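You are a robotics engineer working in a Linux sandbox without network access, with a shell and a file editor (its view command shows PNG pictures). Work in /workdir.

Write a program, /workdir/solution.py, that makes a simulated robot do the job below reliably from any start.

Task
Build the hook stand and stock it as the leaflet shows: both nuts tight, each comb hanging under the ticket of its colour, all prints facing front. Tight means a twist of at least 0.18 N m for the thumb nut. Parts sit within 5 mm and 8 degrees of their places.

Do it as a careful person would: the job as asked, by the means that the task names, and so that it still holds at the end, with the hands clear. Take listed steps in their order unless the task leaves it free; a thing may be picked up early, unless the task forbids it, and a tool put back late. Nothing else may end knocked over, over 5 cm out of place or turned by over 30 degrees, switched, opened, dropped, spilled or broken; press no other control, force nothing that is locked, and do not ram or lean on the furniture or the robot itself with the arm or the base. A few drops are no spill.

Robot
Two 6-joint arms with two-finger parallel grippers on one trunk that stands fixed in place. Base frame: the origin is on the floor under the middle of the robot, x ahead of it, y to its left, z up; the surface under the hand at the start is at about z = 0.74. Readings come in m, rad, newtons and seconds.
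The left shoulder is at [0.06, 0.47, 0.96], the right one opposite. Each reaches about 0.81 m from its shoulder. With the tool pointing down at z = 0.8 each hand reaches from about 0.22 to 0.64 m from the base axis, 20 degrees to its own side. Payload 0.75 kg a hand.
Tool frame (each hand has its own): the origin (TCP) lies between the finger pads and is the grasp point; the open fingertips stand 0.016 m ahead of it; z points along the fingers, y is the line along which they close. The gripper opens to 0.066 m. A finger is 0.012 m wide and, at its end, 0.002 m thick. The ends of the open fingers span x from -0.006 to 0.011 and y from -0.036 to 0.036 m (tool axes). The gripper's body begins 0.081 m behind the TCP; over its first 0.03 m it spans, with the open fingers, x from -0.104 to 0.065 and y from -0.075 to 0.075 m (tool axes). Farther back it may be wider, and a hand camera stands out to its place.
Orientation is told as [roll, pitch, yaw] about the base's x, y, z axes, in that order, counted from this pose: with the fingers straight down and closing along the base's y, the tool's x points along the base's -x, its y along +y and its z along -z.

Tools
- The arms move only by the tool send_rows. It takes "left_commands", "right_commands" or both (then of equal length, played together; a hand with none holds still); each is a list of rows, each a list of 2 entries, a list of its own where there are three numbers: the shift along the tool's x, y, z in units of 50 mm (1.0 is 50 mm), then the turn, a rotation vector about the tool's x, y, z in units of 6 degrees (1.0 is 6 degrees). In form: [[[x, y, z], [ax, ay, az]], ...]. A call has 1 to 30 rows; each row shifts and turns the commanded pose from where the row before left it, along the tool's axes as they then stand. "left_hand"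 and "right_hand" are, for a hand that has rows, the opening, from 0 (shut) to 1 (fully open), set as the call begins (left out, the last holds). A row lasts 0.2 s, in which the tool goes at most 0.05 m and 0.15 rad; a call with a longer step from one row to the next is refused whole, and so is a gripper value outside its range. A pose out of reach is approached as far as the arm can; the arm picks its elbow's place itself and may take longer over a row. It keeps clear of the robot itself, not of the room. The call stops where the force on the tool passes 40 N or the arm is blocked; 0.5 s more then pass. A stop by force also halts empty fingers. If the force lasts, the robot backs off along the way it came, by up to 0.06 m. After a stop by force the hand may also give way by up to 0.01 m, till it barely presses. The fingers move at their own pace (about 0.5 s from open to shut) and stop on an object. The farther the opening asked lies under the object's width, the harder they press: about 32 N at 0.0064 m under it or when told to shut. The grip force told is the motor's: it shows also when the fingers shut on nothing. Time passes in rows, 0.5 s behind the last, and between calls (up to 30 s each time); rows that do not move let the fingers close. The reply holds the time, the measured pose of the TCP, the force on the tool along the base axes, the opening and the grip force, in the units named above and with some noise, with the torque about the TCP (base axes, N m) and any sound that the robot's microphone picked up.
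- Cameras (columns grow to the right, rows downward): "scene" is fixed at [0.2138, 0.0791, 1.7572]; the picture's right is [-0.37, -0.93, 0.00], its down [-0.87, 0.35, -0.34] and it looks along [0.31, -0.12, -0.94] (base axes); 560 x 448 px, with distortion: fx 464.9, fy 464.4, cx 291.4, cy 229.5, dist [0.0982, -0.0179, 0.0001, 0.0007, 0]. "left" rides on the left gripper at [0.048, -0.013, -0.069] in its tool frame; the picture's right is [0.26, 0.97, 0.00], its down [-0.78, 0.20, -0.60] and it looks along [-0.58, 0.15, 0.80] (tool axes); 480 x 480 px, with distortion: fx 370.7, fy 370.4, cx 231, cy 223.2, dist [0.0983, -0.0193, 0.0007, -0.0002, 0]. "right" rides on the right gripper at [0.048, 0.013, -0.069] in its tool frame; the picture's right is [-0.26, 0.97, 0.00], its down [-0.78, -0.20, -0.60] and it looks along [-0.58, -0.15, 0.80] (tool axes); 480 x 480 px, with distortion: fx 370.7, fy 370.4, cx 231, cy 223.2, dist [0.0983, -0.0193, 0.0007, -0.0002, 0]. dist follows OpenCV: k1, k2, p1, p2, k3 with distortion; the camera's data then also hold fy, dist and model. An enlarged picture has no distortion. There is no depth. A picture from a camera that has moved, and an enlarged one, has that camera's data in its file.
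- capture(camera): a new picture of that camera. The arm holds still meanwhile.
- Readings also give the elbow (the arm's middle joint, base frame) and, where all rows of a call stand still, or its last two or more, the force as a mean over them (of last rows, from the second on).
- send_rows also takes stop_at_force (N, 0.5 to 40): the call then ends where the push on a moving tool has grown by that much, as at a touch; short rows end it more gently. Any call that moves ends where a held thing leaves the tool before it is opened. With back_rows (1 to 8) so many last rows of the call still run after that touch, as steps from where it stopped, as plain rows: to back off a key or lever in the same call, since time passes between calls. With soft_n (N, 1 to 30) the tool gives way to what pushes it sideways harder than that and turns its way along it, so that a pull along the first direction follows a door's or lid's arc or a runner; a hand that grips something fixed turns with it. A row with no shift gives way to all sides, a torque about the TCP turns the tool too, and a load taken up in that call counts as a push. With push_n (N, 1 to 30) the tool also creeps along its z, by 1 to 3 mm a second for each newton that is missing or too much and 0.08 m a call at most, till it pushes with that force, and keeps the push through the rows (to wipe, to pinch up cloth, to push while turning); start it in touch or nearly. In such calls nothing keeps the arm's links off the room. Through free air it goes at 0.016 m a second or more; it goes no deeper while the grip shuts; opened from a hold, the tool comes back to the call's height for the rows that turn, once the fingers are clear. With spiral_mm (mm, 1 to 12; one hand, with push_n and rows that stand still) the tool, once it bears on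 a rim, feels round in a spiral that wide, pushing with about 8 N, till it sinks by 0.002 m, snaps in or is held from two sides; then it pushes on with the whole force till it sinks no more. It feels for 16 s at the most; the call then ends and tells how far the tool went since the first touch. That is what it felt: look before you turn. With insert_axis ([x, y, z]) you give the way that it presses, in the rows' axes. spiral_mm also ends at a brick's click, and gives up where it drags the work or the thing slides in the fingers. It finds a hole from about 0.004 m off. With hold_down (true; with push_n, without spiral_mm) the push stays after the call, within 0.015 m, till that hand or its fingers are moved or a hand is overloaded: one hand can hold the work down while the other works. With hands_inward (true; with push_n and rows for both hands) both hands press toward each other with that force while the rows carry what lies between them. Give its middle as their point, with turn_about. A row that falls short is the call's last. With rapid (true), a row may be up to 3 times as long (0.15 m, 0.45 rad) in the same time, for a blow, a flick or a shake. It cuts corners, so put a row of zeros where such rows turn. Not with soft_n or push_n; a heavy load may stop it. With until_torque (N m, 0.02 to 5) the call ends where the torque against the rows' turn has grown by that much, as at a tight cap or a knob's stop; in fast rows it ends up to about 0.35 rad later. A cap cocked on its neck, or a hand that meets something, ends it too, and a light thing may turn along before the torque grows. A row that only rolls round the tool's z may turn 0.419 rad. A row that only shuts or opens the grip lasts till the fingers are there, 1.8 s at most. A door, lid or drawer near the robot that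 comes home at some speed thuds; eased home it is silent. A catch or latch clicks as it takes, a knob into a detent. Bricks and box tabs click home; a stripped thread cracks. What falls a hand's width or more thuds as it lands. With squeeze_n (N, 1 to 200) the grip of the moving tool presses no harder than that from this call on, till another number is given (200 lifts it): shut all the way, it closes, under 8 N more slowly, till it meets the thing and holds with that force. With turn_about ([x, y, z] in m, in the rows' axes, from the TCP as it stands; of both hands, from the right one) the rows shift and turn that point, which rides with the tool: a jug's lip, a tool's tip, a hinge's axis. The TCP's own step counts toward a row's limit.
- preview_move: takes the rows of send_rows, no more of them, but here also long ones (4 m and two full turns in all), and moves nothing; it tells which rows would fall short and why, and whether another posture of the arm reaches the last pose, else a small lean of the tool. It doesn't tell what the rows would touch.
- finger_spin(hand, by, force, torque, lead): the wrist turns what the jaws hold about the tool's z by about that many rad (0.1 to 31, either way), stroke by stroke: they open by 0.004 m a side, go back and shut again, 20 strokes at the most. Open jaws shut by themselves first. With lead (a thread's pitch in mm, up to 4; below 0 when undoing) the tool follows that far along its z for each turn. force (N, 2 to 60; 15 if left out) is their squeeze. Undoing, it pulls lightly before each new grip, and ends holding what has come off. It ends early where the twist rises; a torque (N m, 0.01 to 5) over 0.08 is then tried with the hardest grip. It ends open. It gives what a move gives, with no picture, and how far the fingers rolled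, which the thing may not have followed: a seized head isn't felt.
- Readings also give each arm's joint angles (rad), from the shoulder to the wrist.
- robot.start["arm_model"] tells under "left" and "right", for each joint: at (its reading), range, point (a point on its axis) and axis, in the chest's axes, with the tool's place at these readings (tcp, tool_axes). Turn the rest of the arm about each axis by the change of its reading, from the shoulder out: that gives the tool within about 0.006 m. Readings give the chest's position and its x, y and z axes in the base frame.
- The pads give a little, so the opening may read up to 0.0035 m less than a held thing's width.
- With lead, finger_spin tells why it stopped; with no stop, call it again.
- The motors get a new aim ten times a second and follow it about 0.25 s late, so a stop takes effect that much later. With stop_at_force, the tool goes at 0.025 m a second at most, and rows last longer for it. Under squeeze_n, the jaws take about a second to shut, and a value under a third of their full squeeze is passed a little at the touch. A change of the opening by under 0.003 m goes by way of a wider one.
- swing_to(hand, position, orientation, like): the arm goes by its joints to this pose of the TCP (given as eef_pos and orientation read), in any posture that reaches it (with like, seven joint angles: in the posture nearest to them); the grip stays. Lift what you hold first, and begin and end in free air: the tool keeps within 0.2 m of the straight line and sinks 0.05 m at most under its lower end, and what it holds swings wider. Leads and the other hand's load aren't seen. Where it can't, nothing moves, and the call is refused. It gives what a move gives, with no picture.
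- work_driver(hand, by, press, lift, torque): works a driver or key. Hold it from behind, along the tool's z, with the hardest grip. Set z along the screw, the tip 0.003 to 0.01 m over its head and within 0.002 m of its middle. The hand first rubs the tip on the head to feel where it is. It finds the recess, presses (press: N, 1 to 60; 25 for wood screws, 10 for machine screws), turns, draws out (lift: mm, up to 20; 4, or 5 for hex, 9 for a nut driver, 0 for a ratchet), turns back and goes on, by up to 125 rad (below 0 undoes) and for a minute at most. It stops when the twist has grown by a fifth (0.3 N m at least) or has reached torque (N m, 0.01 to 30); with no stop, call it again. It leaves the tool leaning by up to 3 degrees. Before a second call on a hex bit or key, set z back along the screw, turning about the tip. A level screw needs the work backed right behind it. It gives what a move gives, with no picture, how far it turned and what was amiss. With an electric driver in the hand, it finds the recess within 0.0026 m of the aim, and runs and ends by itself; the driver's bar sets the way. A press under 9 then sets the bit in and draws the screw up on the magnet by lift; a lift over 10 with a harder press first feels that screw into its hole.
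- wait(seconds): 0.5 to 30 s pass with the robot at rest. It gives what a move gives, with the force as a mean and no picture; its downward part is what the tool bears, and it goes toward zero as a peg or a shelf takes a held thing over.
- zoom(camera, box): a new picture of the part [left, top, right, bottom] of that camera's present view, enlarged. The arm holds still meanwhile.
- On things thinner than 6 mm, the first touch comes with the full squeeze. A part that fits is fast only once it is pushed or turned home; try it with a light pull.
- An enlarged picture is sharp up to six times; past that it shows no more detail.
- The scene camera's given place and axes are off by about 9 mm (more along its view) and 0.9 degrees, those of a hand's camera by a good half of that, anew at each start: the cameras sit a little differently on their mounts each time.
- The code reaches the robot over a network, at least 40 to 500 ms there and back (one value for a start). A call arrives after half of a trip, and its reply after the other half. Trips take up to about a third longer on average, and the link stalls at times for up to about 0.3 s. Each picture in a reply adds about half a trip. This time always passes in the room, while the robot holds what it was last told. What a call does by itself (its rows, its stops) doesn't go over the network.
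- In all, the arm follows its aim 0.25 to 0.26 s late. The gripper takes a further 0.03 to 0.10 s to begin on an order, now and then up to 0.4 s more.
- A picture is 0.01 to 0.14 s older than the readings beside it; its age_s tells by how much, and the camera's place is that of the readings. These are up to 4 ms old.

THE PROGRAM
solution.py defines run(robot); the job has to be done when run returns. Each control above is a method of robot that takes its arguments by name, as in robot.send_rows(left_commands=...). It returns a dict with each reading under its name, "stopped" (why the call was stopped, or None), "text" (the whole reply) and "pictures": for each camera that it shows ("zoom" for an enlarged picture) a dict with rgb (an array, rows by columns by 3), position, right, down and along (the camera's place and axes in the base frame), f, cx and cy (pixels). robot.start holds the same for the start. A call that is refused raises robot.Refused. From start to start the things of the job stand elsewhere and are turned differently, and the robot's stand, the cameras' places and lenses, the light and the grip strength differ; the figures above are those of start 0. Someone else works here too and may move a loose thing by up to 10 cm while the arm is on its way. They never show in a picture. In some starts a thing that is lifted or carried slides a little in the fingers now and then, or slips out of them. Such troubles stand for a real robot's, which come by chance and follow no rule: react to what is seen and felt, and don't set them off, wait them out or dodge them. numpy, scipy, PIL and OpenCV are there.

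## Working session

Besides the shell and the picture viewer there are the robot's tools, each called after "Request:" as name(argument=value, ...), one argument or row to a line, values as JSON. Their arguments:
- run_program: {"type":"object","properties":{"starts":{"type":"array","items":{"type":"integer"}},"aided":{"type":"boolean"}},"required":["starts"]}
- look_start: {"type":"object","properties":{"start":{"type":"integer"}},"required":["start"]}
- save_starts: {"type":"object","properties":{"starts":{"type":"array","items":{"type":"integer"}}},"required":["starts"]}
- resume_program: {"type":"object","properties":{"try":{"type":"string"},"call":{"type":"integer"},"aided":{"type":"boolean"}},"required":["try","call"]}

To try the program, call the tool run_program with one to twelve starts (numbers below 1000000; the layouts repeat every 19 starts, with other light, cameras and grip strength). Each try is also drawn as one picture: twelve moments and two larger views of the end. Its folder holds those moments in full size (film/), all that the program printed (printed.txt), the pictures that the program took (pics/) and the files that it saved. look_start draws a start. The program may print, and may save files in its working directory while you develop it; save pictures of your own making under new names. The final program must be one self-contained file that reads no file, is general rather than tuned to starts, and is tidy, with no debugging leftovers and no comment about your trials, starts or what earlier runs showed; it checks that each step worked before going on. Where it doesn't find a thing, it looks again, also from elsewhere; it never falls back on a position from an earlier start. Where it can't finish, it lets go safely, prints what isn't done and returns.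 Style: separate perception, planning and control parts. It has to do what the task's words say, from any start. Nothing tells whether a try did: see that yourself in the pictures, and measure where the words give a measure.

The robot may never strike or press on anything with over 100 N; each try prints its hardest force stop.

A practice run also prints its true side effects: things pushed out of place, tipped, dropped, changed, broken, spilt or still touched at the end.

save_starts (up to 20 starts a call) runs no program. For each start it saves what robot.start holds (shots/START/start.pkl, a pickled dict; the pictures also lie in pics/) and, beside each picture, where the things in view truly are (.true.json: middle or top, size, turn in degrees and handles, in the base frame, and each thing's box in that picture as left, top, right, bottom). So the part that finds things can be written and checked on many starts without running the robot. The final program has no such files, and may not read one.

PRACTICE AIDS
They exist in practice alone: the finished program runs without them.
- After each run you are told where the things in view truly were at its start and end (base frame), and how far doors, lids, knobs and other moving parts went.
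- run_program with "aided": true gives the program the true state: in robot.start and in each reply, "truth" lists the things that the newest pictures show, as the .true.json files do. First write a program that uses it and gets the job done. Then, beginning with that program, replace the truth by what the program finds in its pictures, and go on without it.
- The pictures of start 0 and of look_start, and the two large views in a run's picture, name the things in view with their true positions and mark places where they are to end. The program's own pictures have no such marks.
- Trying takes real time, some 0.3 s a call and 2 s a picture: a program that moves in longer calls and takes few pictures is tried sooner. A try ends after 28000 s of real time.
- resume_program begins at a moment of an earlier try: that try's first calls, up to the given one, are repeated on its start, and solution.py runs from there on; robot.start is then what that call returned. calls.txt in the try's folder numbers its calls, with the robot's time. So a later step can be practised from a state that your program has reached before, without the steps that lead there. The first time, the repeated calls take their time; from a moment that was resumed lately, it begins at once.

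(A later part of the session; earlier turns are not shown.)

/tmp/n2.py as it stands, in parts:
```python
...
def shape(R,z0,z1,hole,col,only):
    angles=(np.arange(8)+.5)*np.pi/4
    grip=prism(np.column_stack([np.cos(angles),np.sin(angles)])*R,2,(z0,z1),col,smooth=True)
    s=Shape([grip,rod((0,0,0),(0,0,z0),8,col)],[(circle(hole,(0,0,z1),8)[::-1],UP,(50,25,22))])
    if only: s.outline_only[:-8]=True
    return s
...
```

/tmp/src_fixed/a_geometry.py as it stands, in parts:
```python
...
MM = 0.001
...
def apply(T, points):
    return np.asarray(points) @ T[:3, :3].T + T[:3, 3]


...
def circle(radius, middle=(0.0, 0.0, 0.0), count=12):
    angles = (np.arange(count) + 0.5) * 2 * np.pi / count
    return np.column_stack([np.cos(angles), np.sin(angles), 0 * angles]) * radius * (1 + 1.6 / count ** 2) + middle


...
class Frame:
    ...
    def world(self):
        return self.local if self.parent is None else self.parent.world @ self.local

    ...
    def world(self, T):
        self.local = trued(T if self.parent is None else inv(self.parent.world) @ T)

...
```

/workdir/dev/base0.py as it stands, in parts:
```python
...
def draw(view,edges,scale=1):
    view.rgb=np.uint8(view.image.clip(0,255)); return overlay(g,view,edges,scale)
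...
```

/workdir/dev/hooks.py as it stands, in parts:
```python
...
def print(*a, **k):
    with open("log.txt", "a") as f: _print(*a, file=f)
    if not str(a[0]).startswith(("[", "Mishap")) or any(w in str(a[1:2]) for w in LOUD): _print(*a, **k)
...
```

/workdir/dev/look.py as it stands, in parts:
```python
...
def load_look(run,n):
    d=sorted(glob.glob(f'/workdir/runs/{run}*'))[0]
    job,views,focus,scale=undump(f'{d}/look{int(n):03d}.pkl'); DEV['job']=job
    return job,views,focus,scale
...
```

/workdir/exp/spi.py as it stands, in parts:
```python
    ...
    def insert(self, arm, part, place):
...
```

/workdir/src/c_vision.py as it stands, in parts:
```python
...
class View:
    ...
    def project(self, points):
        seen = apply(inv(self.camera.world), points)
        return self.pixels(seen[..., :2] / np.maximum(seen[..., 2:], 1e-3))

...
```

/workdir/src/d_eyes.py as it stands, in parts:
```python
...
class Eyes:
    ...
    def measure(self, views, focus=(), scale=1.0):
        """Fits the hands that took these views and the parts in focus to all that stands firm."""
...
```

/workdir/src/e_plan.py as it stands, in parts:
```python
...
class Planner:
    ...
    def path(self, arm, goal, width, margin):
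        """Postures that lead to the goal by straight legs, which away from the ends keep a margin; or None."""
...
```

```bash
cd /workdir; grep "BEFORE\|AFTER\|wait\|up3\|send_rows\|watch\|truth\|TROUB" runs/039_start22/log.txt | cut -c1-330
```

```text
[547 840s 448r]   watch: s 24.0 off [ 1.6 -0.3  0.1] turn 2.2 spread [ 2.4  3.4  4.2  6.6  6.5 10.9]
[552 850s 453r] BEFORE s 13.0 [ 0.1 -1.1  0. ] cmd-j [ -0.3 -46.7  27.2   4.5 -11.1   1.4] F [  8.5 -10.8  -1.4] T [-2.1 -2.   0. ]
[553 868s 469r]   truth hook bar [428. -86. 901.] -90.0 0 moved 3
[553 868s 469r] send_rows {'push_n': 6, 'spiral_mm': 3} left joints allow a turn about the tool's z of: [3.142, -2.967]|the left tool went since the first touch: [-0.0009, 0.0017, -0.0004]
[553 868s 469r] AFTER 18.1s None s 10.8 [ 0.9 -0.8 -0.1] cmd-j [ -1.4  15.7 -96.5   3.3 104.3  11.5] F [-10.1  12.    2.3] T [-1.1 -0.8  0. ]
[554 869s 471r] wait s 10.8 [ 1.  -1.  -0.1] cmd-j [ -1.3  14.7 -94.7   3.3 103.6  11.6] F [-9.  11.1  2.7] T [-1.4 -1.7  0. ]
[555 870s 472r] up3 s 10.8 [ 0.6 -0.4 -0.1] cmd-j [-0.3  0.4 -0.5  0.7 -2.7 -7.4] F [-8.6  9.6  0.8] T [-1.9 -1.8  0.2]
[556 872s 473r] up3 s 10.5 [-0.1 -0.   0. ] cmd-j [  0.   -3.4   6.2   1.2 -12.5  -7.5] F [-11.8  13.9  -1.5] T [-1.9 -2.1  0.2]
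[557 873s 474r] up3 s 10.5 [-1.   1.1 -0. ] cmd-j [  0.5  -3.3   6.3  -0.4 -19.   -7.1] F [-9.2 11.6 -2.5] T [-2.2 -2.   0.5]
[563 876s 482r]   watch: s 19.8 off [-3.6 -1.8  0. ] turn 4.3 spread [ 3.6  7.2  7.2  6.8  6.4 12.4]
[568 884s 487r] BEFORE s 13.0 [ 1.4 -0.1  0.1] cmd-j [  4.1 -42.2  10.4  -7.7 -15.6   5.9] F [ 2.3 -2.1 -3.2] T [2.9 1.  0.4]
[569 896s 496r]   truth hook bar [429. -89. 901.] -91.0 1 moved 3
[569 896s 496r] STOPPED send_rows stopped in row 1 (left hand): it sank and bears again, or is held from two sides; the commanded pose is now the measured one
[569 896s 496r] send_rows {'push_n': 6, 'spiral_mm': 3} left joints allow a turn about the tool's z of: [2.967, -2.967]|the left tool went since the first touch: [0.0089, -0.0078, -0.0116]|stopped in row 1 (left hand): it sank and bears again, or is held from two sides; the commanded pose is now the measured one
[569 896s 496r] AFTER 11.7s stopped in row 1 (left hand): it sank and bears again, or is held from two sides; the commanded pose is now the measured one s 0.8 [ 14.9 -13.3  -0. ] cmd-j [ -1.6 -56.8 -11.4  -0.1  96.5   2.8] F [-0.6  1.7  1.5] T [-2.5 -1.6 -0.2]
[570 898s 497r] wait s 1.0 [ 14.8 -13.1  -0.1] cmd-j [ -1.7 -55.9 -12.4  -0.1  96.4   2.7] F [-1.   0.1  0. ] T [-1.5 -1.9 -0.1]
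[571 899s 498r] up3 s 1.0 [ 14.  -12.2  -0.2] cmd-j [-0.1 -0.5  1.2  0.4 -6.6 -0.4] F [-1.1  2.8 -1.5] T [-1.8 -2.2 -0.3]
[572 900s 499r] up3 s 1.5 [ 12.9 -11.3  -0.2] cmd-j [  0.1   0.1   2.5   0.8 -14.6  -0.3] F [-6.4  7.6 -4.6] T [-1.5 -2.4 -0.2]
[573 901s 500r] up3 s 3.5 [ 12.7 -10.7  -0.2] cmd-j [ -0.4  -0.7  10.9   1.1 -26.2  -1.2] F [-5.4  6.8 -5.2] T [-1.3 -2.1 -0.2]
[581 907s 510r]   watch: s 23.0 off [-1.8  1.9  0.1] turn 18.7 spread [ 3.1  5.5  6.2  7.2  6.1 16.1]
[586 918s 517r] BEFORE s 11.8 [-0.4 -1.   0.1] cmd-j [ 3.  11.2  4.5 -2.7 -1.7  1.8] F [ 4.  -5.8  3.3] T [2.1 2.1 0.5]
[587 932s 532r]   truth upright [432.  62. 837.] 180.0 2 moved 2
[587 932s 532r]   truth hook bar [431. -89. 901.] -91.0 3 moved 2
[587 932s 532r] STOPPED send_rows stopped in row 1 (left hand): it sank and bears again, or is held from two sides; the commanded pose is now the measured one
[587 932s 532r] send_rows {'push_n': 6, 'spiral_mm': 3} left joints allow a turn about the tool's z of: [3.142, -2.793]|the left tool went since the first touch: [0.0131, -0.005, -0.011]|stopped in row 1 (left hand): it sank and bears again, or is held from two sides; the commanded pose is now the measured one
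[587 932s 532r] AFTER 14.2s stopped in row 1 (left hand): it sank and bears again, or is held from two sides; the commanded pose is now the measured one s 0.0 [ 18.  -12.2   0. ] cmd-j [-11.9 -47.6  49.3   5.1  49.7 -11.9] F [-2.1  1.6  0.5] T [-1.7 -1.4 -0.5]
[588 934s 533r]   truth upright [430.  63. 837.] 180.0 0 moved 2
[588 934s 533r]   truth hook bar [429. -88. 901.] -91.0 0 moved 2
[588 934s 533r] wait s 0.3 [ 18.1 -12.2  -0. ] cmd-j [-11.7 -46.5  47.7   4.1  52.  -10.1] F [-0.2  0.6 -1. ] T [-1.6 -1.5 -0.1]
[589 935s 534r] up3 s 0.0 [ 17.7 -11.8   0. ] cmd-j [-0.2 -0.   0.2  0.6 -3.1 -0.6] F [ 4.9 -6.   0.1] T [-1.  -1.4 -0.2]
[590 936s 535r] up3 s -0.2 [ 16.9 -11.   -0.1] cmd-j [ 0.9  1.4 -2.2 -2.5 -5.6  3.3] F [ 6.5 -6.3  0.3] T [-1.6 -1.6 -0.6]
[591 937s 536r] up3 s -0.2 [ 16.1 -10.2  -0.1] cmd-j [ 0.6  3.1 -3.9 -1.2 -9.3  1.3] F [  9.9 -11.1  -0.5] T [-2.  -2.1 -0.3]
[593 940s 538r]   truth upright [428.  62. 837.] 180.0 1 moved 2
[593 940s 538r]   truth hook bar [427. -88. 901.] -90.0 0 moved 2
[595 942s 540r]   truth hook bar [428. -86. 901.] -91.0 0 moved 2
[600 944s 546r]   watch: s 23.5 off [-3.9 -1.2  0.1] turn 17.6 spread [ 2.5  2.8  3.3  5.4  4.9 15.5]
[605 955s 553r] BEFORE s 13.8 [-1.7 -2.1  0.1] cmd-j [  2.   -2.2   3.7   1.6 -17.6  -1.6] F [ 8.2 -9.5 -2.9] T [2.4 1.6 0.9]
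[606 965s 562r]   truth upright [431.  61. 837.] 180.0 2 moved 3
[606 965s 562r]   truth upright [ 428. -239.  837.] 180.0 2 moved 2
[606 965s 562r]   truth hook bar [431. -92. 901.] -91.0 2 moved 7
[606 965s 562r] STOPPED send_rows stopped in row 1 (left hand): it sank and bears again, or is held from two sides; the commanded pose is now the measured one
[606 965s 562r] send_rows {'push_n': 6, 'spiral_mm': 3} left joints allow a turn about the tool's z of: [3.316, -2.793]|the left tool went since the first touch: [0.0104, -0.0037, -0.0056]|stopped in row 1 (left hand): it sank and bears again, or is held from two sides; the commanded pose is now the measured one
[606 965s 562r] AFTER 10.1s stopped in row 1 (left hand): it sank and bears again, or is held from two sides; the commanded pose is now the measured one s -6.0 [ 33.3 -26.    0. ] cmd-j [ -30.3 -135.5  118.3   46.1   62.7  -87. ] F [ 1.7 -0.1  0.2] T [-2.4 -0.8 -0.6]
[607 967s 564r] wait s -6.0 [ 33.2 -25.8  -0.1] cmd-j [ -30.5 -135.6  119.    47.9   60.3  -88.8] F [ 1.2 -1.4 -0.8] T [-1.3 -0.9 -0.5]
[608 968s 565r] up3 s -6.7 [ 32.8 -25.3   0. ] cmd-j [-0.3  0.6 -2.3  2.6  0.2 -0.3] F [ 7.8 -7.9  0.7] T [-0.5  0.8 -0.1]
[609 969s 566r]   truth hook bar [430. -90. 901.] -91.0 1 moved 2
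[609 969s 566r] up3 s -6.7 [ 31.5 -24.3  -0.1] cmd-j [ 0.5  4.8 -9.2 -0.6  1.2  3.4] F [ 8.8 -7.8 -0.1] T [-1.7 -0.6 -0.1]
[610 970s 567r]   truth upright [429.  63. 837.] 180.0 0 moved 3
[610 970s 567r]   truth upright [ 427. -237.  837.] 180.0 0 moved 2
[610 970s 567r]   truth hook bar [429. -88. 901.] -91.0 0 moved 2
[610 970s 567r] up3 s -6.5 [ 30.  -22.8  -0.2] cmd-j [  0.7  10.3 -15.7   0.4  -1.6   2.8] F [ 8.6 -8.8 -2.6] T [-2.3 -1.3 -0.9]
[611 972s 568r]   truth hook stand base [383. -84. 762.] -89.0 0 moved 4
[611 972s 568r]   truth upright [420.  69. 837.] -179.0 3 moved 11
[611 972s 568r]   truth upright [ 428. -232.  837.] -179.0 1 moved 5
[611 972s 568r]   truth dotted back panel [429. -83. 820.] -89.0 3 moved 5
[611 972s 568r]   truth hook bar [423. -80. 901.] -88.0 2 moved 10
[614 975s 571r]   truth hook bar [424. -82. 901.] -88.0 1 moved 2
[615 976s 572r]   truth upright [422.  67. 837.] -179.0 0 moved 3
[615 976s 572r]   truth hook bar [427. -83. 901.] -89.0 0 moved 3
[616 977s 573r]   truth upright [ 428. -234.  837.] -179.0 0 moved 2
[620 978s 577r]   watch: s 23.0 off [ 2.4 -3.1  0.1] turn 3.0 spread [ 4.1  2.9  3.1  6.   5.7 17.2]
[625 986s 581r] BEFORE s 13.8 [ 1.6  1.6 -0.1] cmd-j [  2.2  26.2   1.   13.6  -9.2 -18.8] F [ 1.6 -2.7  3.2] T [1.  1.3 0.5]
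[626 994s 588r]   truth upright [424.  65. 837.] -179.0 2 moved 3
[626 994s 588r]   truth upright [ 430. -235.  837.] -179.0 2 moved 2
[626 994s 588r]   truth hook bar [430. -87. 901.] -89.0 1 moved 5
[626 994s 588r] STOPPED send_rows stopped in row 1 (left hand): it sank and bears again, or is held from two sides; the commanded pose is now the measured one
[626 994s 588r] send_rows {'push_n': 6, 'spiral_mm': 4} left joints allow a turn about the tool's z of: [3.491, -2.443]|the left tool went since the first touch: [0.0243, -0.0192, -0.0183]|stopped in row 1 (left hand): it sank and bears again, or is held from two sides; the commanded pose is now the measured one
[626 994s 588r] AFTER 8.5s stopped in row 1 (left hand): it sank and bears again, or is held from two sides; the commanded pose is now the measured one s -8.2 [ 31.2 -23.6   0. ] cmd-j [ -13.7 -113.2  133.3   10.4   20.   -18.6] F [-0.3  1.6 -1.6] T [-1.8 -0.9 -0.7]
[627 996s 590r]   truth upright [ 428. -234.  837.] -179.0 1 moved 2
[627 996s 590r]   truth hook bar [428. -87. 901.] -89.0 1 moved 2
[627 996s 590r] wait s -8.2 [ 31.2 -23.6   0. ] cmd-j [ -13.7 -113.2  133.3   10.4   20.   -18.6] F [-0.8  0.2 -1.3] T [-1.5 -1.  -0.6]
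[628 997s 591r] up3 s -8.5 [ 31.2 -23.3   0. ] cmd-j [-0.4 -0.   0.1  2.4 -1.6 -2.5] F [ 5.4 -5.8 -1. ] T [-2.5 -0.7 -0.8]
[629 998s 592r]   truth upright [422.  66. 837.] -179.0 0 moved 2
[629 998s 592r]   truth hook bar [426. -85. 901.] -89.0 0 moved 3
[629 998s 592r] up3 s -10.0 [ 30.1 -21.9  -0.3] cmd-j [-0.4  1.  -6.   2.3 -1.5 -3. ] F [ 8.  -8.7 -1.7] T [-1.7 -0.4 -0.3]
[630 999s 593r] up3 s -10.0 [ 28.7 -20.4  -0.3] cmd-j [  0.4   6.  -13.   -2.   -3.1   4.7] F [  8.5 -10.2  -2.2] T [-2.6 -0.6 -0.8]
[631 1001s 594r]   truth upright [420.  69. 837.] -179.0 3 moved 4
[631 1001s 594r]   truth upright [ 428. -232.  837.] -179.0 1 moved 2
[631 1001s 594r]   truth hook bar [422. -80. 901.] -88.0 2 moved 6
[634 1004s 597r]   truth upright [418.  68. 837.] -179.0 3 moved 2
[634 1004s 597r]   truth hook bar [421. -82. 901.] -88.0 2 moved 2
[635 1005s 598r]   truth hook stand base [381. -84. 762.] -88.0 0 moved 2
[635 1005s 598r]   truth upright [416.  68. 837.] -178.0 2 moved 2
[635 1005s 598r]   truth dotted back panel [427. -82. 820.] -88.0 3 moved 2
[636 1006s 599r]   truth upright [419.  68. 837.] -178.0 0 moved 3
[636 1006s 599r]   truth hook bar [423. -82. 901.] -88.0 0 moved 2
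[641 1008s 605r]   watch: s 23.5 off [ 4.1 -4.  -0. ] turn 6.0 spread [ 3.3  2.2  2.1  5.3  4.6 18.8]
[646 1016s 610r] BEFORE s 13.8 [ 1.8 -1.6 -0. ] cmd-j [ 5.3 30.5 -3.  -1.5 -8.4 -2.5] F [ 1.2 -3.6  3.2] T [2.2 0.5 1.9]
[647 1035s 626r]   truth upright [422.  66. 837.] -178.0 3 moved 4
[647 1035s 626r]   truth hook bar [426. -85. 901.] -89.0 0 moved 4
[647 1035s 626r] send_rows {'push_n': 4, 'spiral_mm': 4} left joints allow a turn about the tool's z of: [4.014, -2.094]|the left tool went since the first touch: [0.0024, -0.001, -0.0007]
[647 1035s 626r] AFTER 18.7s None s 6.8 [ 9.6 -5.7 -0. ] cmd-j [-10.9  -0.5  15.    1.9  25.5 -47.1] F [-12.3  11.5   4.2] T [-1.9 -0.1 -1.9]
[648 1036s 628r] wait s 6.8 [ 9.9 -5.8 -0. ] cmd-j [-11.3  -1.3  16.1   3.1  25.5 -48.6] F [-12.3   8.9   4.9] T [-1.5  0.  -1.6]
[649 1038s 629r] up3 s 6.8 [ 9.4 -5.8 -0. ] cmd-j [ -0.7   1.   -0.7  12.    1.9 -12.8] F [-4.8  0.3  6.3] T [0.6 1.2 0.9]
[650 1039s 630r] up3 s 6.8 [ 9.4 -5.6 -0. ] cmd-j [ -1.2   1.5  -1.5  12.8   2.8 -12.5] F [-1.9 -6.5  5.1] T [ 0.4 -0.1  0.1]
[651 1040s 631r] up3 s 6.8 [ 8.7 -4.8 -0. ] cmd-j [ -1.3   4.2  -4.6  17.9   2.  -17.3] F [ 2.  -8.1  2.8] T [-1.   0.1 -1.3]
[652 1041s 632r]   truth upright [419.  70. 837.] -178.0 2 moved 5
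[652 1041s 632r]   truth hook bar [422. -79. 901.] -88.0 0 moved 7
[653 1042s 633r]   truth upright [419.  68. 837.] -178.0 0 moved 2
[653 1042s 633r]   truth hook bar [423. -83. 901.] -88.0 0 moved 4
[658 1044s 638r]   watch: s 21.8 off [-1.5  0.   0. ] turn 3.2 spread [ 2.4  2.   1.6  4.6  4.2 18.5]
[663 1052s 642r] BEFORE s 12.8 [-1.  -0.2 -0. ] cmd-j [ -8.8   6.5   1.5  28.  -15.2 -30.5] F [ 2.  -1.6  2.1] T [-2.2  0.7 -1.5]
[664 1055s 645r]   truth upright [422.  65. 837.] -178.0 3 moved 4
[664 1055s 645r]   truth upright [ 428. -234.  837.] -178.0 1 moved 2
[664 1055s 645r]   truth hook bar [426. -86. 901.] -89.0 0 moved 4
[664 1055s 645r] STOPPED send_rows stopped in row 1 (left hand): it sank and bears again, or is held from two sides; the commanded pose is now the measured one
[664 1055s 645r] send_rows {'push_n': 6, 'spiral_mm': 2} left joints allow a turn about the tool's z of: [4.189, -1.92]|the left tool went since the first touch: [0.0033, -0.0017, -0.0048]|stopped in row 1 (left hand): it sank and bears again, or is held from two sides; the commanded pose is now the measured one
[664 1055s 645r] AFTER 3.6s stopped in row 1 (left hand): it sank and bears again, or is held from two sides; the commanded pose is now the measured one s 6.0 [ 7.  -6.5 -0. ] cmd-j [-12.6 -32.7  32.4 -20.4  -9.   14. ] F [ 0.1 -0.9  1.3] T [-0.4  1.1 -0.3]
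[665 1057s 647r] wait s 6.0 [ 6.8 -6.3 -0.1] cmd-j [-12.9 -32.4  31.5 -19.6  -7.8  11.2] F [ 0.3 -0.1  2. ] T [-0.2  0.8  0.3]
[666 1058s 647r] up3 s 6.0 [ 6.7 -6.1 -0.1] cmd-j [ 0.7  0.6 -1.1 -6.1 -1.1  7.7] F [ 3.8 -5.3  1.4] T [-0.6  0.4  0.2]
[667 1059s 649r] up3 s 6.0 [ 5.2 -5.2 -0.1] cmd-j [ 1.1  5.  -5.5  9.4 -1.7 -8.2] F [ 6.  -7.  -1.7] T [-1.9 -0.2 -1.4]
[668 1060s 649r]   truth upright [420.  67. 837.] -178.0 1 moved 3
[668 1060s 649r]   truth upright [ 428. -232.  837.] -178.0 0 moved 2
[668 1060s 649r]   truth hook bar [425. -84. 901.] -89.0 0 moved 2
[668 1060s 649r] up3 s 6.0 [ 3.4 -4.1 -0.1] cmd-j [  3.3  10.1 -12.3   7.   -4.   -6.8] F [ 7.7 -7.3 -0.8] T [-2.4  0.1 -1.6]
[669 1062s 651r]   truth upright [418.  69. 838.] -178.0 2 moved 3
[669 1062s 651r]   truth hook bar [422. -80. 901.] -88.0 1 moved 5
[670 1063s 652r]   truth upright [419.  68. 837.] -178.0 0 moved 2
[670 1063s 652r]   truth hook bar [424. -82. 901.] -89.0 0 moved 3
[675 1065s 657r]   watch: s 23.3 off [ 3.7  0.4 -0.1] turn 1.6 spread [ 2.   1.9  1.3  4.3  3.8 17.5]
[680 1072s 662r] BEFORE s 14.0 [ 0.7 -1.1 -0.1] cmd-j [  1.4  31.4 -10.9  26.2 -11.6 -24.6] F [-3.1  6.4  2.1] T [-1.5  0.4 -0.8]
[681 1078s 666r] STOPPED send_rows stopped in row 1 (left hand): it sank and bears again, or is held from two sides; the commanded pose is now the measured one
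[681 1078s 666r] send_rows {'push_n': 10, 'spiral_mm': 2} left joints allow a turn about the tool's z of: [4.363, -1.745]|the left tool went since the first touch: [0.0187, -0.0124, -0.0096]|stopped in row 1 (left hand): it sank and bears again, or is held from two sides; the commanded pose is now the measured one
[681 1078s 666r] AFTER 5.6s stopped in row 1 (left hand): it sank and bears again, or is held from two sides; the commanded pose is now the measured one s 0.5 [ 25.2 -21.3   0.1] cmd-j [-19.4 -75.1  96.6   0.8  13.  -15.7] F [ 2.6 -1.5  0.2] T [-0.2  0.4  1.2]
[682 1080s 667r] wait s 0.3 [ 25.  -21.3   0.2] cmd-j [-19.3 -75.1  96.    0.2  13.8 -13.8] F [ 1.6 -0.1 -2.4] T [ 0.   0.  -0.1]
[683 1081s 668r] up3 s 0.3 [ 24.5 -21.6   0.1] cmd-j [ 1.4 -0.1  1.1  7.  -2.5 -2.4] F [ 4.8 -5.1 -1.4] T [-1.4 -0.2 -1.4]
[684 1082s 669r] up3 s 0.5 [ 22.9 -20.5  -0. ] cmd-j [ 1.6  5.3 -6.6  8.4  0.3 -3.7] F [ 8.2 -8.1 -1.4] T [-1.5 -0.1 -1.1]
[685 1083s 670r]   truth hook bar [421. -81. 901.] -88.0 1 moved 3
[685 1083s 670r] up3 s 0.5 [ 20.  -18.9  -0.1] cmd-j [  3.9  13.7 -18.7   4.5   1.   -2.1] F [ 6.8 -8.6 -1.6] T [-2.5  1.  -1.3]
[686 1085s 672r]   truth hook stand base [379. -82. 762.] -87.0 0 moved 3
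[686 1085s 672r]   truth upright [411.  73. 837.] -177.0 3 moved 9
[686 1085s 672r]   truth upright [ 429. -228.  837.] -177.0 1 moved 4
[686 1085s 672r]   truth dotted back panel [425. -80. 820.] -87.0 3 moved 3
[686 1085s 672r]   truth hook bar [419. -76. 901.] -87.0 2 moved 5
[688 1087s 674r]   truth upright [414.  70. 837.] -177.0 0 moved 4
[688 1087s 674r]   truth upright [ 429. -230.  837.] -177.0 0 moved 2
[688 1087s 674r]   truth hook bar [422. -80. 901.] -87.0 0 moved 5
[694 1090s 680r]   watch: s 24.0 off [ 1.8 -0.9  0.1] turn 1.5 spread [ 1.8  1.8  1.2  4.1  3.5 15.4]
```

```bash
cd /workdir; cat dev/look.py | head -60; rm -f pics/a.png; python3 - <<'E'
import cv2,numpy as np
fs=['223_zoom','226_zoom','244_zoom','247_zoom','254_zoom','264_zoom']
import glob
ims=[]
L=sorted(glob.glob('/workdir/runs/035_start22/pics/*.png'))
print(len(L), L[220:228])
E
```

```text
"""python3 dev/look.py RUN N [N...]: redo measurement N and draw it"""
from base0 import *
globals().update({k:v for k,v in dev().items() if k[:2]!='__'})
def load_look(run,n):
    d=sorted(glob.glob(f'/workdir/runs/{run}*'))[0]
    job,views,focus,scale=undump(f'{d}/look{int(n):03d}.pkl'); DEV['job']=job
    return job,views,focus,scale
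if __name__=='__main__':
    ims=[]
    for n in sys.argv[2:]:
        job,views,focus,scale=load_look(sys.argv[1],n)
        if scale is None:
            job.eyes.search(views,focus); fit=Fit(views,job.world.things()[1:],job.eyes.scenery(),{v.camera:doubt(1e-3,1e-3) for v in views}); fit.refine((1,))
        else: fit=job.eyes.measure(views,focus,scale)
        ims+=[draw(v,fit.edges) for v in views]
    sheet(ims,'pics/a.png',min(4,len(ims)) if len(ims)!=6 else 3)
548 ['/workdir/runs/035_start22/pics/1515_zoom.png', '/workdir/runs/035_start22/pics/1516_zoom.png', '/workdir/runs/035_start22/pics/1517_right.png', '/workdir/runs/035_start22/pics/1518_zoom.png', '/workdir/runs/035_start22/pics/1519_zoom.png', '/workdir/runs/035_start22/pics/151_zoom.png', '/workdir/runs/035_start22/pics/1520_zoom.png', '/workdir/runs/035_start22/pics/1521_zoom.png']
```

```bash
cd /workdir; rm -f pics/a.png; cat > /tmp/v1.py <<'E'
import sys; sys.path.insert(0,'/workdir/dev')
from look import *
ims=[]
for n in (82,87,88,91,95,100):
    job,views,focus,scale=load_look('035_start22',n)
    fit=job.eyes.measure(views,focus,scale)
    nut=focus[0]
    for v in views[1:]:
        im=draw(v,fit.edges) if False else None
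        c=v.project(apply(nut.world,np.array([0,0,0.002]))).astype(int)
        r=int(abs(v.focal[0])*0.022/np.linalg.norm(v.camera.world[:3,3]-nut.world[:3,3]))
        x0,y0=max(c[0]-r,0),max(c[1]-r,0)
        crop=np.clip(v.image[y0:y0+2*r,x0:x0+2*r]*1.5,0,255).astype(np.uint8)
        k=300/(2*r); crop=cv2.resize(crop,None,fx=k,fy=k,interpolation=cv2.INTER_CUBIC)
        can=np.zeros((300,300,3),np.uint8); can[:crop.shape[0],:crop.shape[1]]=crop[:300,:300]
        up=focus[1]
        for P,col in ((apply(nut.world,circle(9,(0,0,0),24)*MM),(0,255,0)),(apply(nut.world,circle(3.2,(0,0,16.3),12)*MM),(0,255,0)),(apply(up.world,circle(2.9,(0,0,165),12)*MM),(0,255,255)),(apply(up.world,circle(2.9,(0,0,155),12)*MM),(0,255,255))):
            for p in v.project(P): cv2.circle(can,tuple(((p+0.5-[x0,y0])*k).astype(int)),1,col,-1)
        ims.append(can)
rows=[np.hstack(ims[i:i+4]) for i in range(0,12,4)]
cv2.imwrite('/workdir/pics/a.png',np.vstack(rows)[...,::-1])
E
python3 /tmp/v1.py 2>&1 | tail -3 | cut -c1-200
```

```text
[0 0s 6r]  look4 x1.0 235_zoom:0.60/274 236_zoom:0.72/807 237_left:0.64/566 | nut:0.69/79 upright:0.76/86 | left hand [-0.18  0.01  0.16  0.02 -0.   -0.  ]; right hand [ 0.11  0.02 -0.21  0.03 -0.02 -
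[0 0s 7r]  look5 x1.0 246_zoom:0.51/260 247_zoom:0.58/791 248_left:0.57/555 | nut:0.70/78 upright:0.70/69 | left hand [-0.28  0.25  0.27 -0.01  0.05  0.02]; right hand [-0.07 -0.04  0.12 -0.04  0.    
[0 0s 9r]  look6 x1.0 263_zoom:0.56/276 264_zoom:0.73/645 265_left:0.62/569 | nut:0.74/93 upright:0.56/49 | left hand [-0.02  0.67  0.38 -0.05  0.03  0.06]; right hand [-0.93 -0.09  0.29 -0.07 -0.04 -
```

View /workdir/pics/a.png

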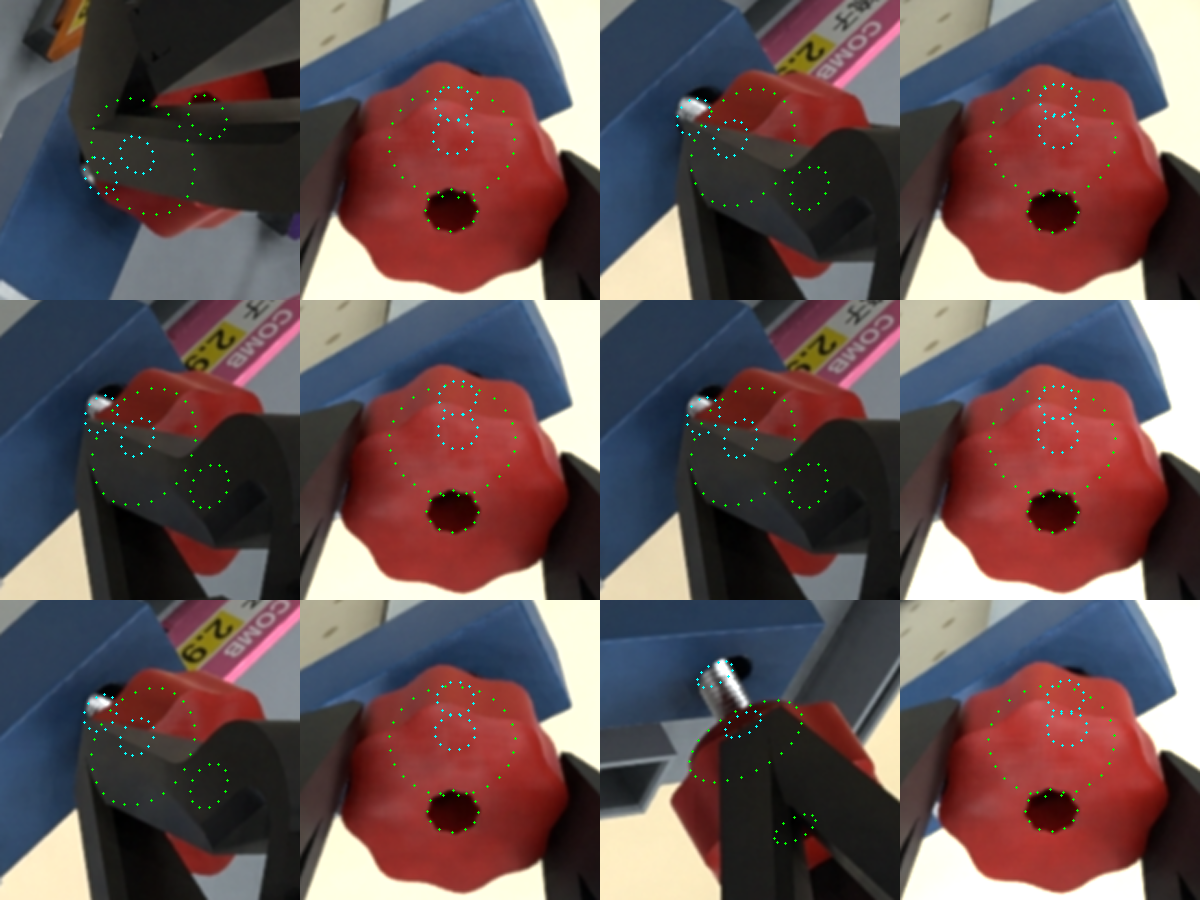

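```bash
cd /workdir; grep -h "^TRUE" runs/*/log.txt | cut -c1-900; grep -h "truth .*ticket\|truth.*sign" runs/035_start22/log.txt | awk '$0 ~ / 9[0-9][0-9]\.\]/' | cut -c1-110 | tail -50
```

```text
TRUE base [0.385, -0.086, 0.762] -90.0 upright: 43,150,97 y269 t0; 41,-150,97 y268 t0 | panel: 43,-1,80 y0 t0 | bar: 42,1,160 y-1 t0 | hook: 7,102,162 y-1 t2; 6,34,162 y-1 t2; 5,-34,162 y-1 t2; 5,-101,162 y-1 t2 | comb: g-8,102,114 y-2 t2; p-8,34,114 y-1 t2; o-10,-34,114 y-4 t3; p-9,-101,114 y0 t3 | ticket: g40,101,193 y-1 t7; p40,34,193 y-1 t3; o39,-34,193 y-1 t7
[1332 2106s 2118r]   truth pink ticket [427. -54. 948.] -90.0 1 moved 4
[1334 2107s 2120r]   truth pink ticket [428. -55. 947.] -90.0 1 moved 2
[1337 2112s 2126r]   truth pink ticket [427. -55. 950.] -91.0 2 moved 3
[1338 2113s 2127r]   truth pink ticket [427. -54. 948.] -91.0 2 moved 2
[1339 2114s 2128r]   truth pink ticket [427. -54. 945.] -90.0 1 moved 3
[1340 2115s 2129r]   truth pink ticket [428. -54. 942.] -90.0 1 moved 3
[1342 2117s 2131r]   truth orange ticket [ 426. -120.  933.] -91.0 6 moved 2
[1343 2118s 2133r]   truth pink ticket [430. -54. 938.] -90.0 0 moved 4
[1344 2119s 2134r]   truth pink ticket [430. -53. 933.] -90.0 1 moved 5
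[1347 2122s 2140r]   truth pink ticket [425. -53. 933.] -91.0 7 moved 5
[1347 2122s 2140r]   truth orange ticket [ 424. -120.  933.] -91.0 7 moved 2
[1364 2150s 2164r]   truth green ticket [420. 163. 945.] -90.0 1 moved 157
[1366 2154s 2167r]   truth green ticket [428.  14. 961.] -91.0 2 moved 62
[1367 2154s 2175r]   truth green ticket [428.  14. 959.] -91.0 2 moved 2
[1372 2166s 2185r]   truth green ticket [428.  15. 951.] -90.0 1 moved 8
[1373 2167s 2186r]   truth green ticket [428.  16. 948.] -90.0 1 moved 3
[1378 2173s 2194r]   truth green ticket [428.  17. 945.] -90.0 2 moved 3
[1379 2174s 2195r]   truth green ticket [428.  16. 959.] -90.0 2 moved 14
[1380 2175s 2196r]   truth green ticket [428.  16. 957.] -90.0 2 moved 2
[1381 2176s 2197r]   truth green ticket [426.  15. 953.] -90.0 2 moved 5
[1382 2177s 2197r]   truth green ticket [426.  15. 950.] -90.0 2 moved 3
[1383 2178s 2198r]   truth green ticket [427.  15. 948.] -90.0 2 moved 2
[1384 2179s 2199r]   truth green ticket [427.  15. 946.] -90.0 2 moved 2
[1385 2180s 2199r]   truth green ticket [427.  15. 943.] -90.0 2 moved 3
[1386 2181s 2200r]   truth green ticket [427.  16. 940.] -90.0 2 moved 3
[1387 2182s 2202r]   truth green ticket [427.  15. 937.] -90.0 2 moved 3
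[1388 2183s 2203r]   truth green ticket [427.  15. 934.] -90.0 2 moved 3
[1389 2184s 2204r]   truth green ticket [427.  15. 932.] -90.0 2 moved 2
[1471 2325s 2356r]   truth green ticket [425.  15. 933.] -91.0 5 moved 2
[1533 2444s 2504r]   truth pink ticket [424. -52. 963.] -91.0 5 moved 30
[1534 2445s 2506r]   truth pink ticket [427. -52. 962.] -91.0 2 moved 3
[1536 2460s 2523r]   truth pink ticket [429. -52. 963.] -91.0 2 moved 2
[1542 2468s 2538r]   truth pink ticket [426. -54. 957.] -91.0 1 moved 7
[1543 2469s 2539r]   truth pink ticket [426. -54. 949.] -90.0 1 moved 8
[1544 2470s 2540r]   truth pink ticket [425. -55. 948.] -90.0 1 moved 2
[1545 2471s 2541r]   truth pink ticket [426. -55. 946.] -90.0 1 moved 2
[1549 2476s 2552r]   truth pink ticket [426. -54. 944.] -90.0 1 moved 2
[1550 2477s 2552r]   truth pink ticket [425. -55. 945.] -90.0 1 moved 2
[1551 2478s 2553r]   truth pink ticket [426. -54. 944.] -90.0 1 moved 2
[1552 2479s 2554r]   truth pink ticket [425. -54. 957.] -90.0 1 moved 13
[1553 2480s 2555r]   truth pink ticket [425. -54. 954.] -90.0 1 moved 3
[1554 2481s 2556r]   truth pink ticket [425. -54. 950.] -90.0 1 moved 4
[1555 2482s 2557r]   truth pink ticket [425. -54. 947.] -90.0 1 moved 3
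[1556 2483s 2558r]   truth pink ticket [425. -54. 944.] -90.0 2 moved 3
[1557 2484s 2559r]   truth pink ticket [426. -53. 942.] -90.0 1 moved 2
[1558 2485s 2561r]   truth pink ticket [426. -53. 940.] -90.0 1 moved 2
[1559 2486s 2563r]   truth pink ticket [427. -53. 938.] -90.0 1 moved 2
[1560 2487s 2565r]   truth pink ticket [427. -53. 934.] -90.0 1 moved 2
[1561 2488s 2566r]   truth pink ticket [427. -53. 932.] -90.0 1 moved 2
[1564 2491s 2573r]   truth pink ticket [425. -52. 933.] -91.0 3 moved 2
```

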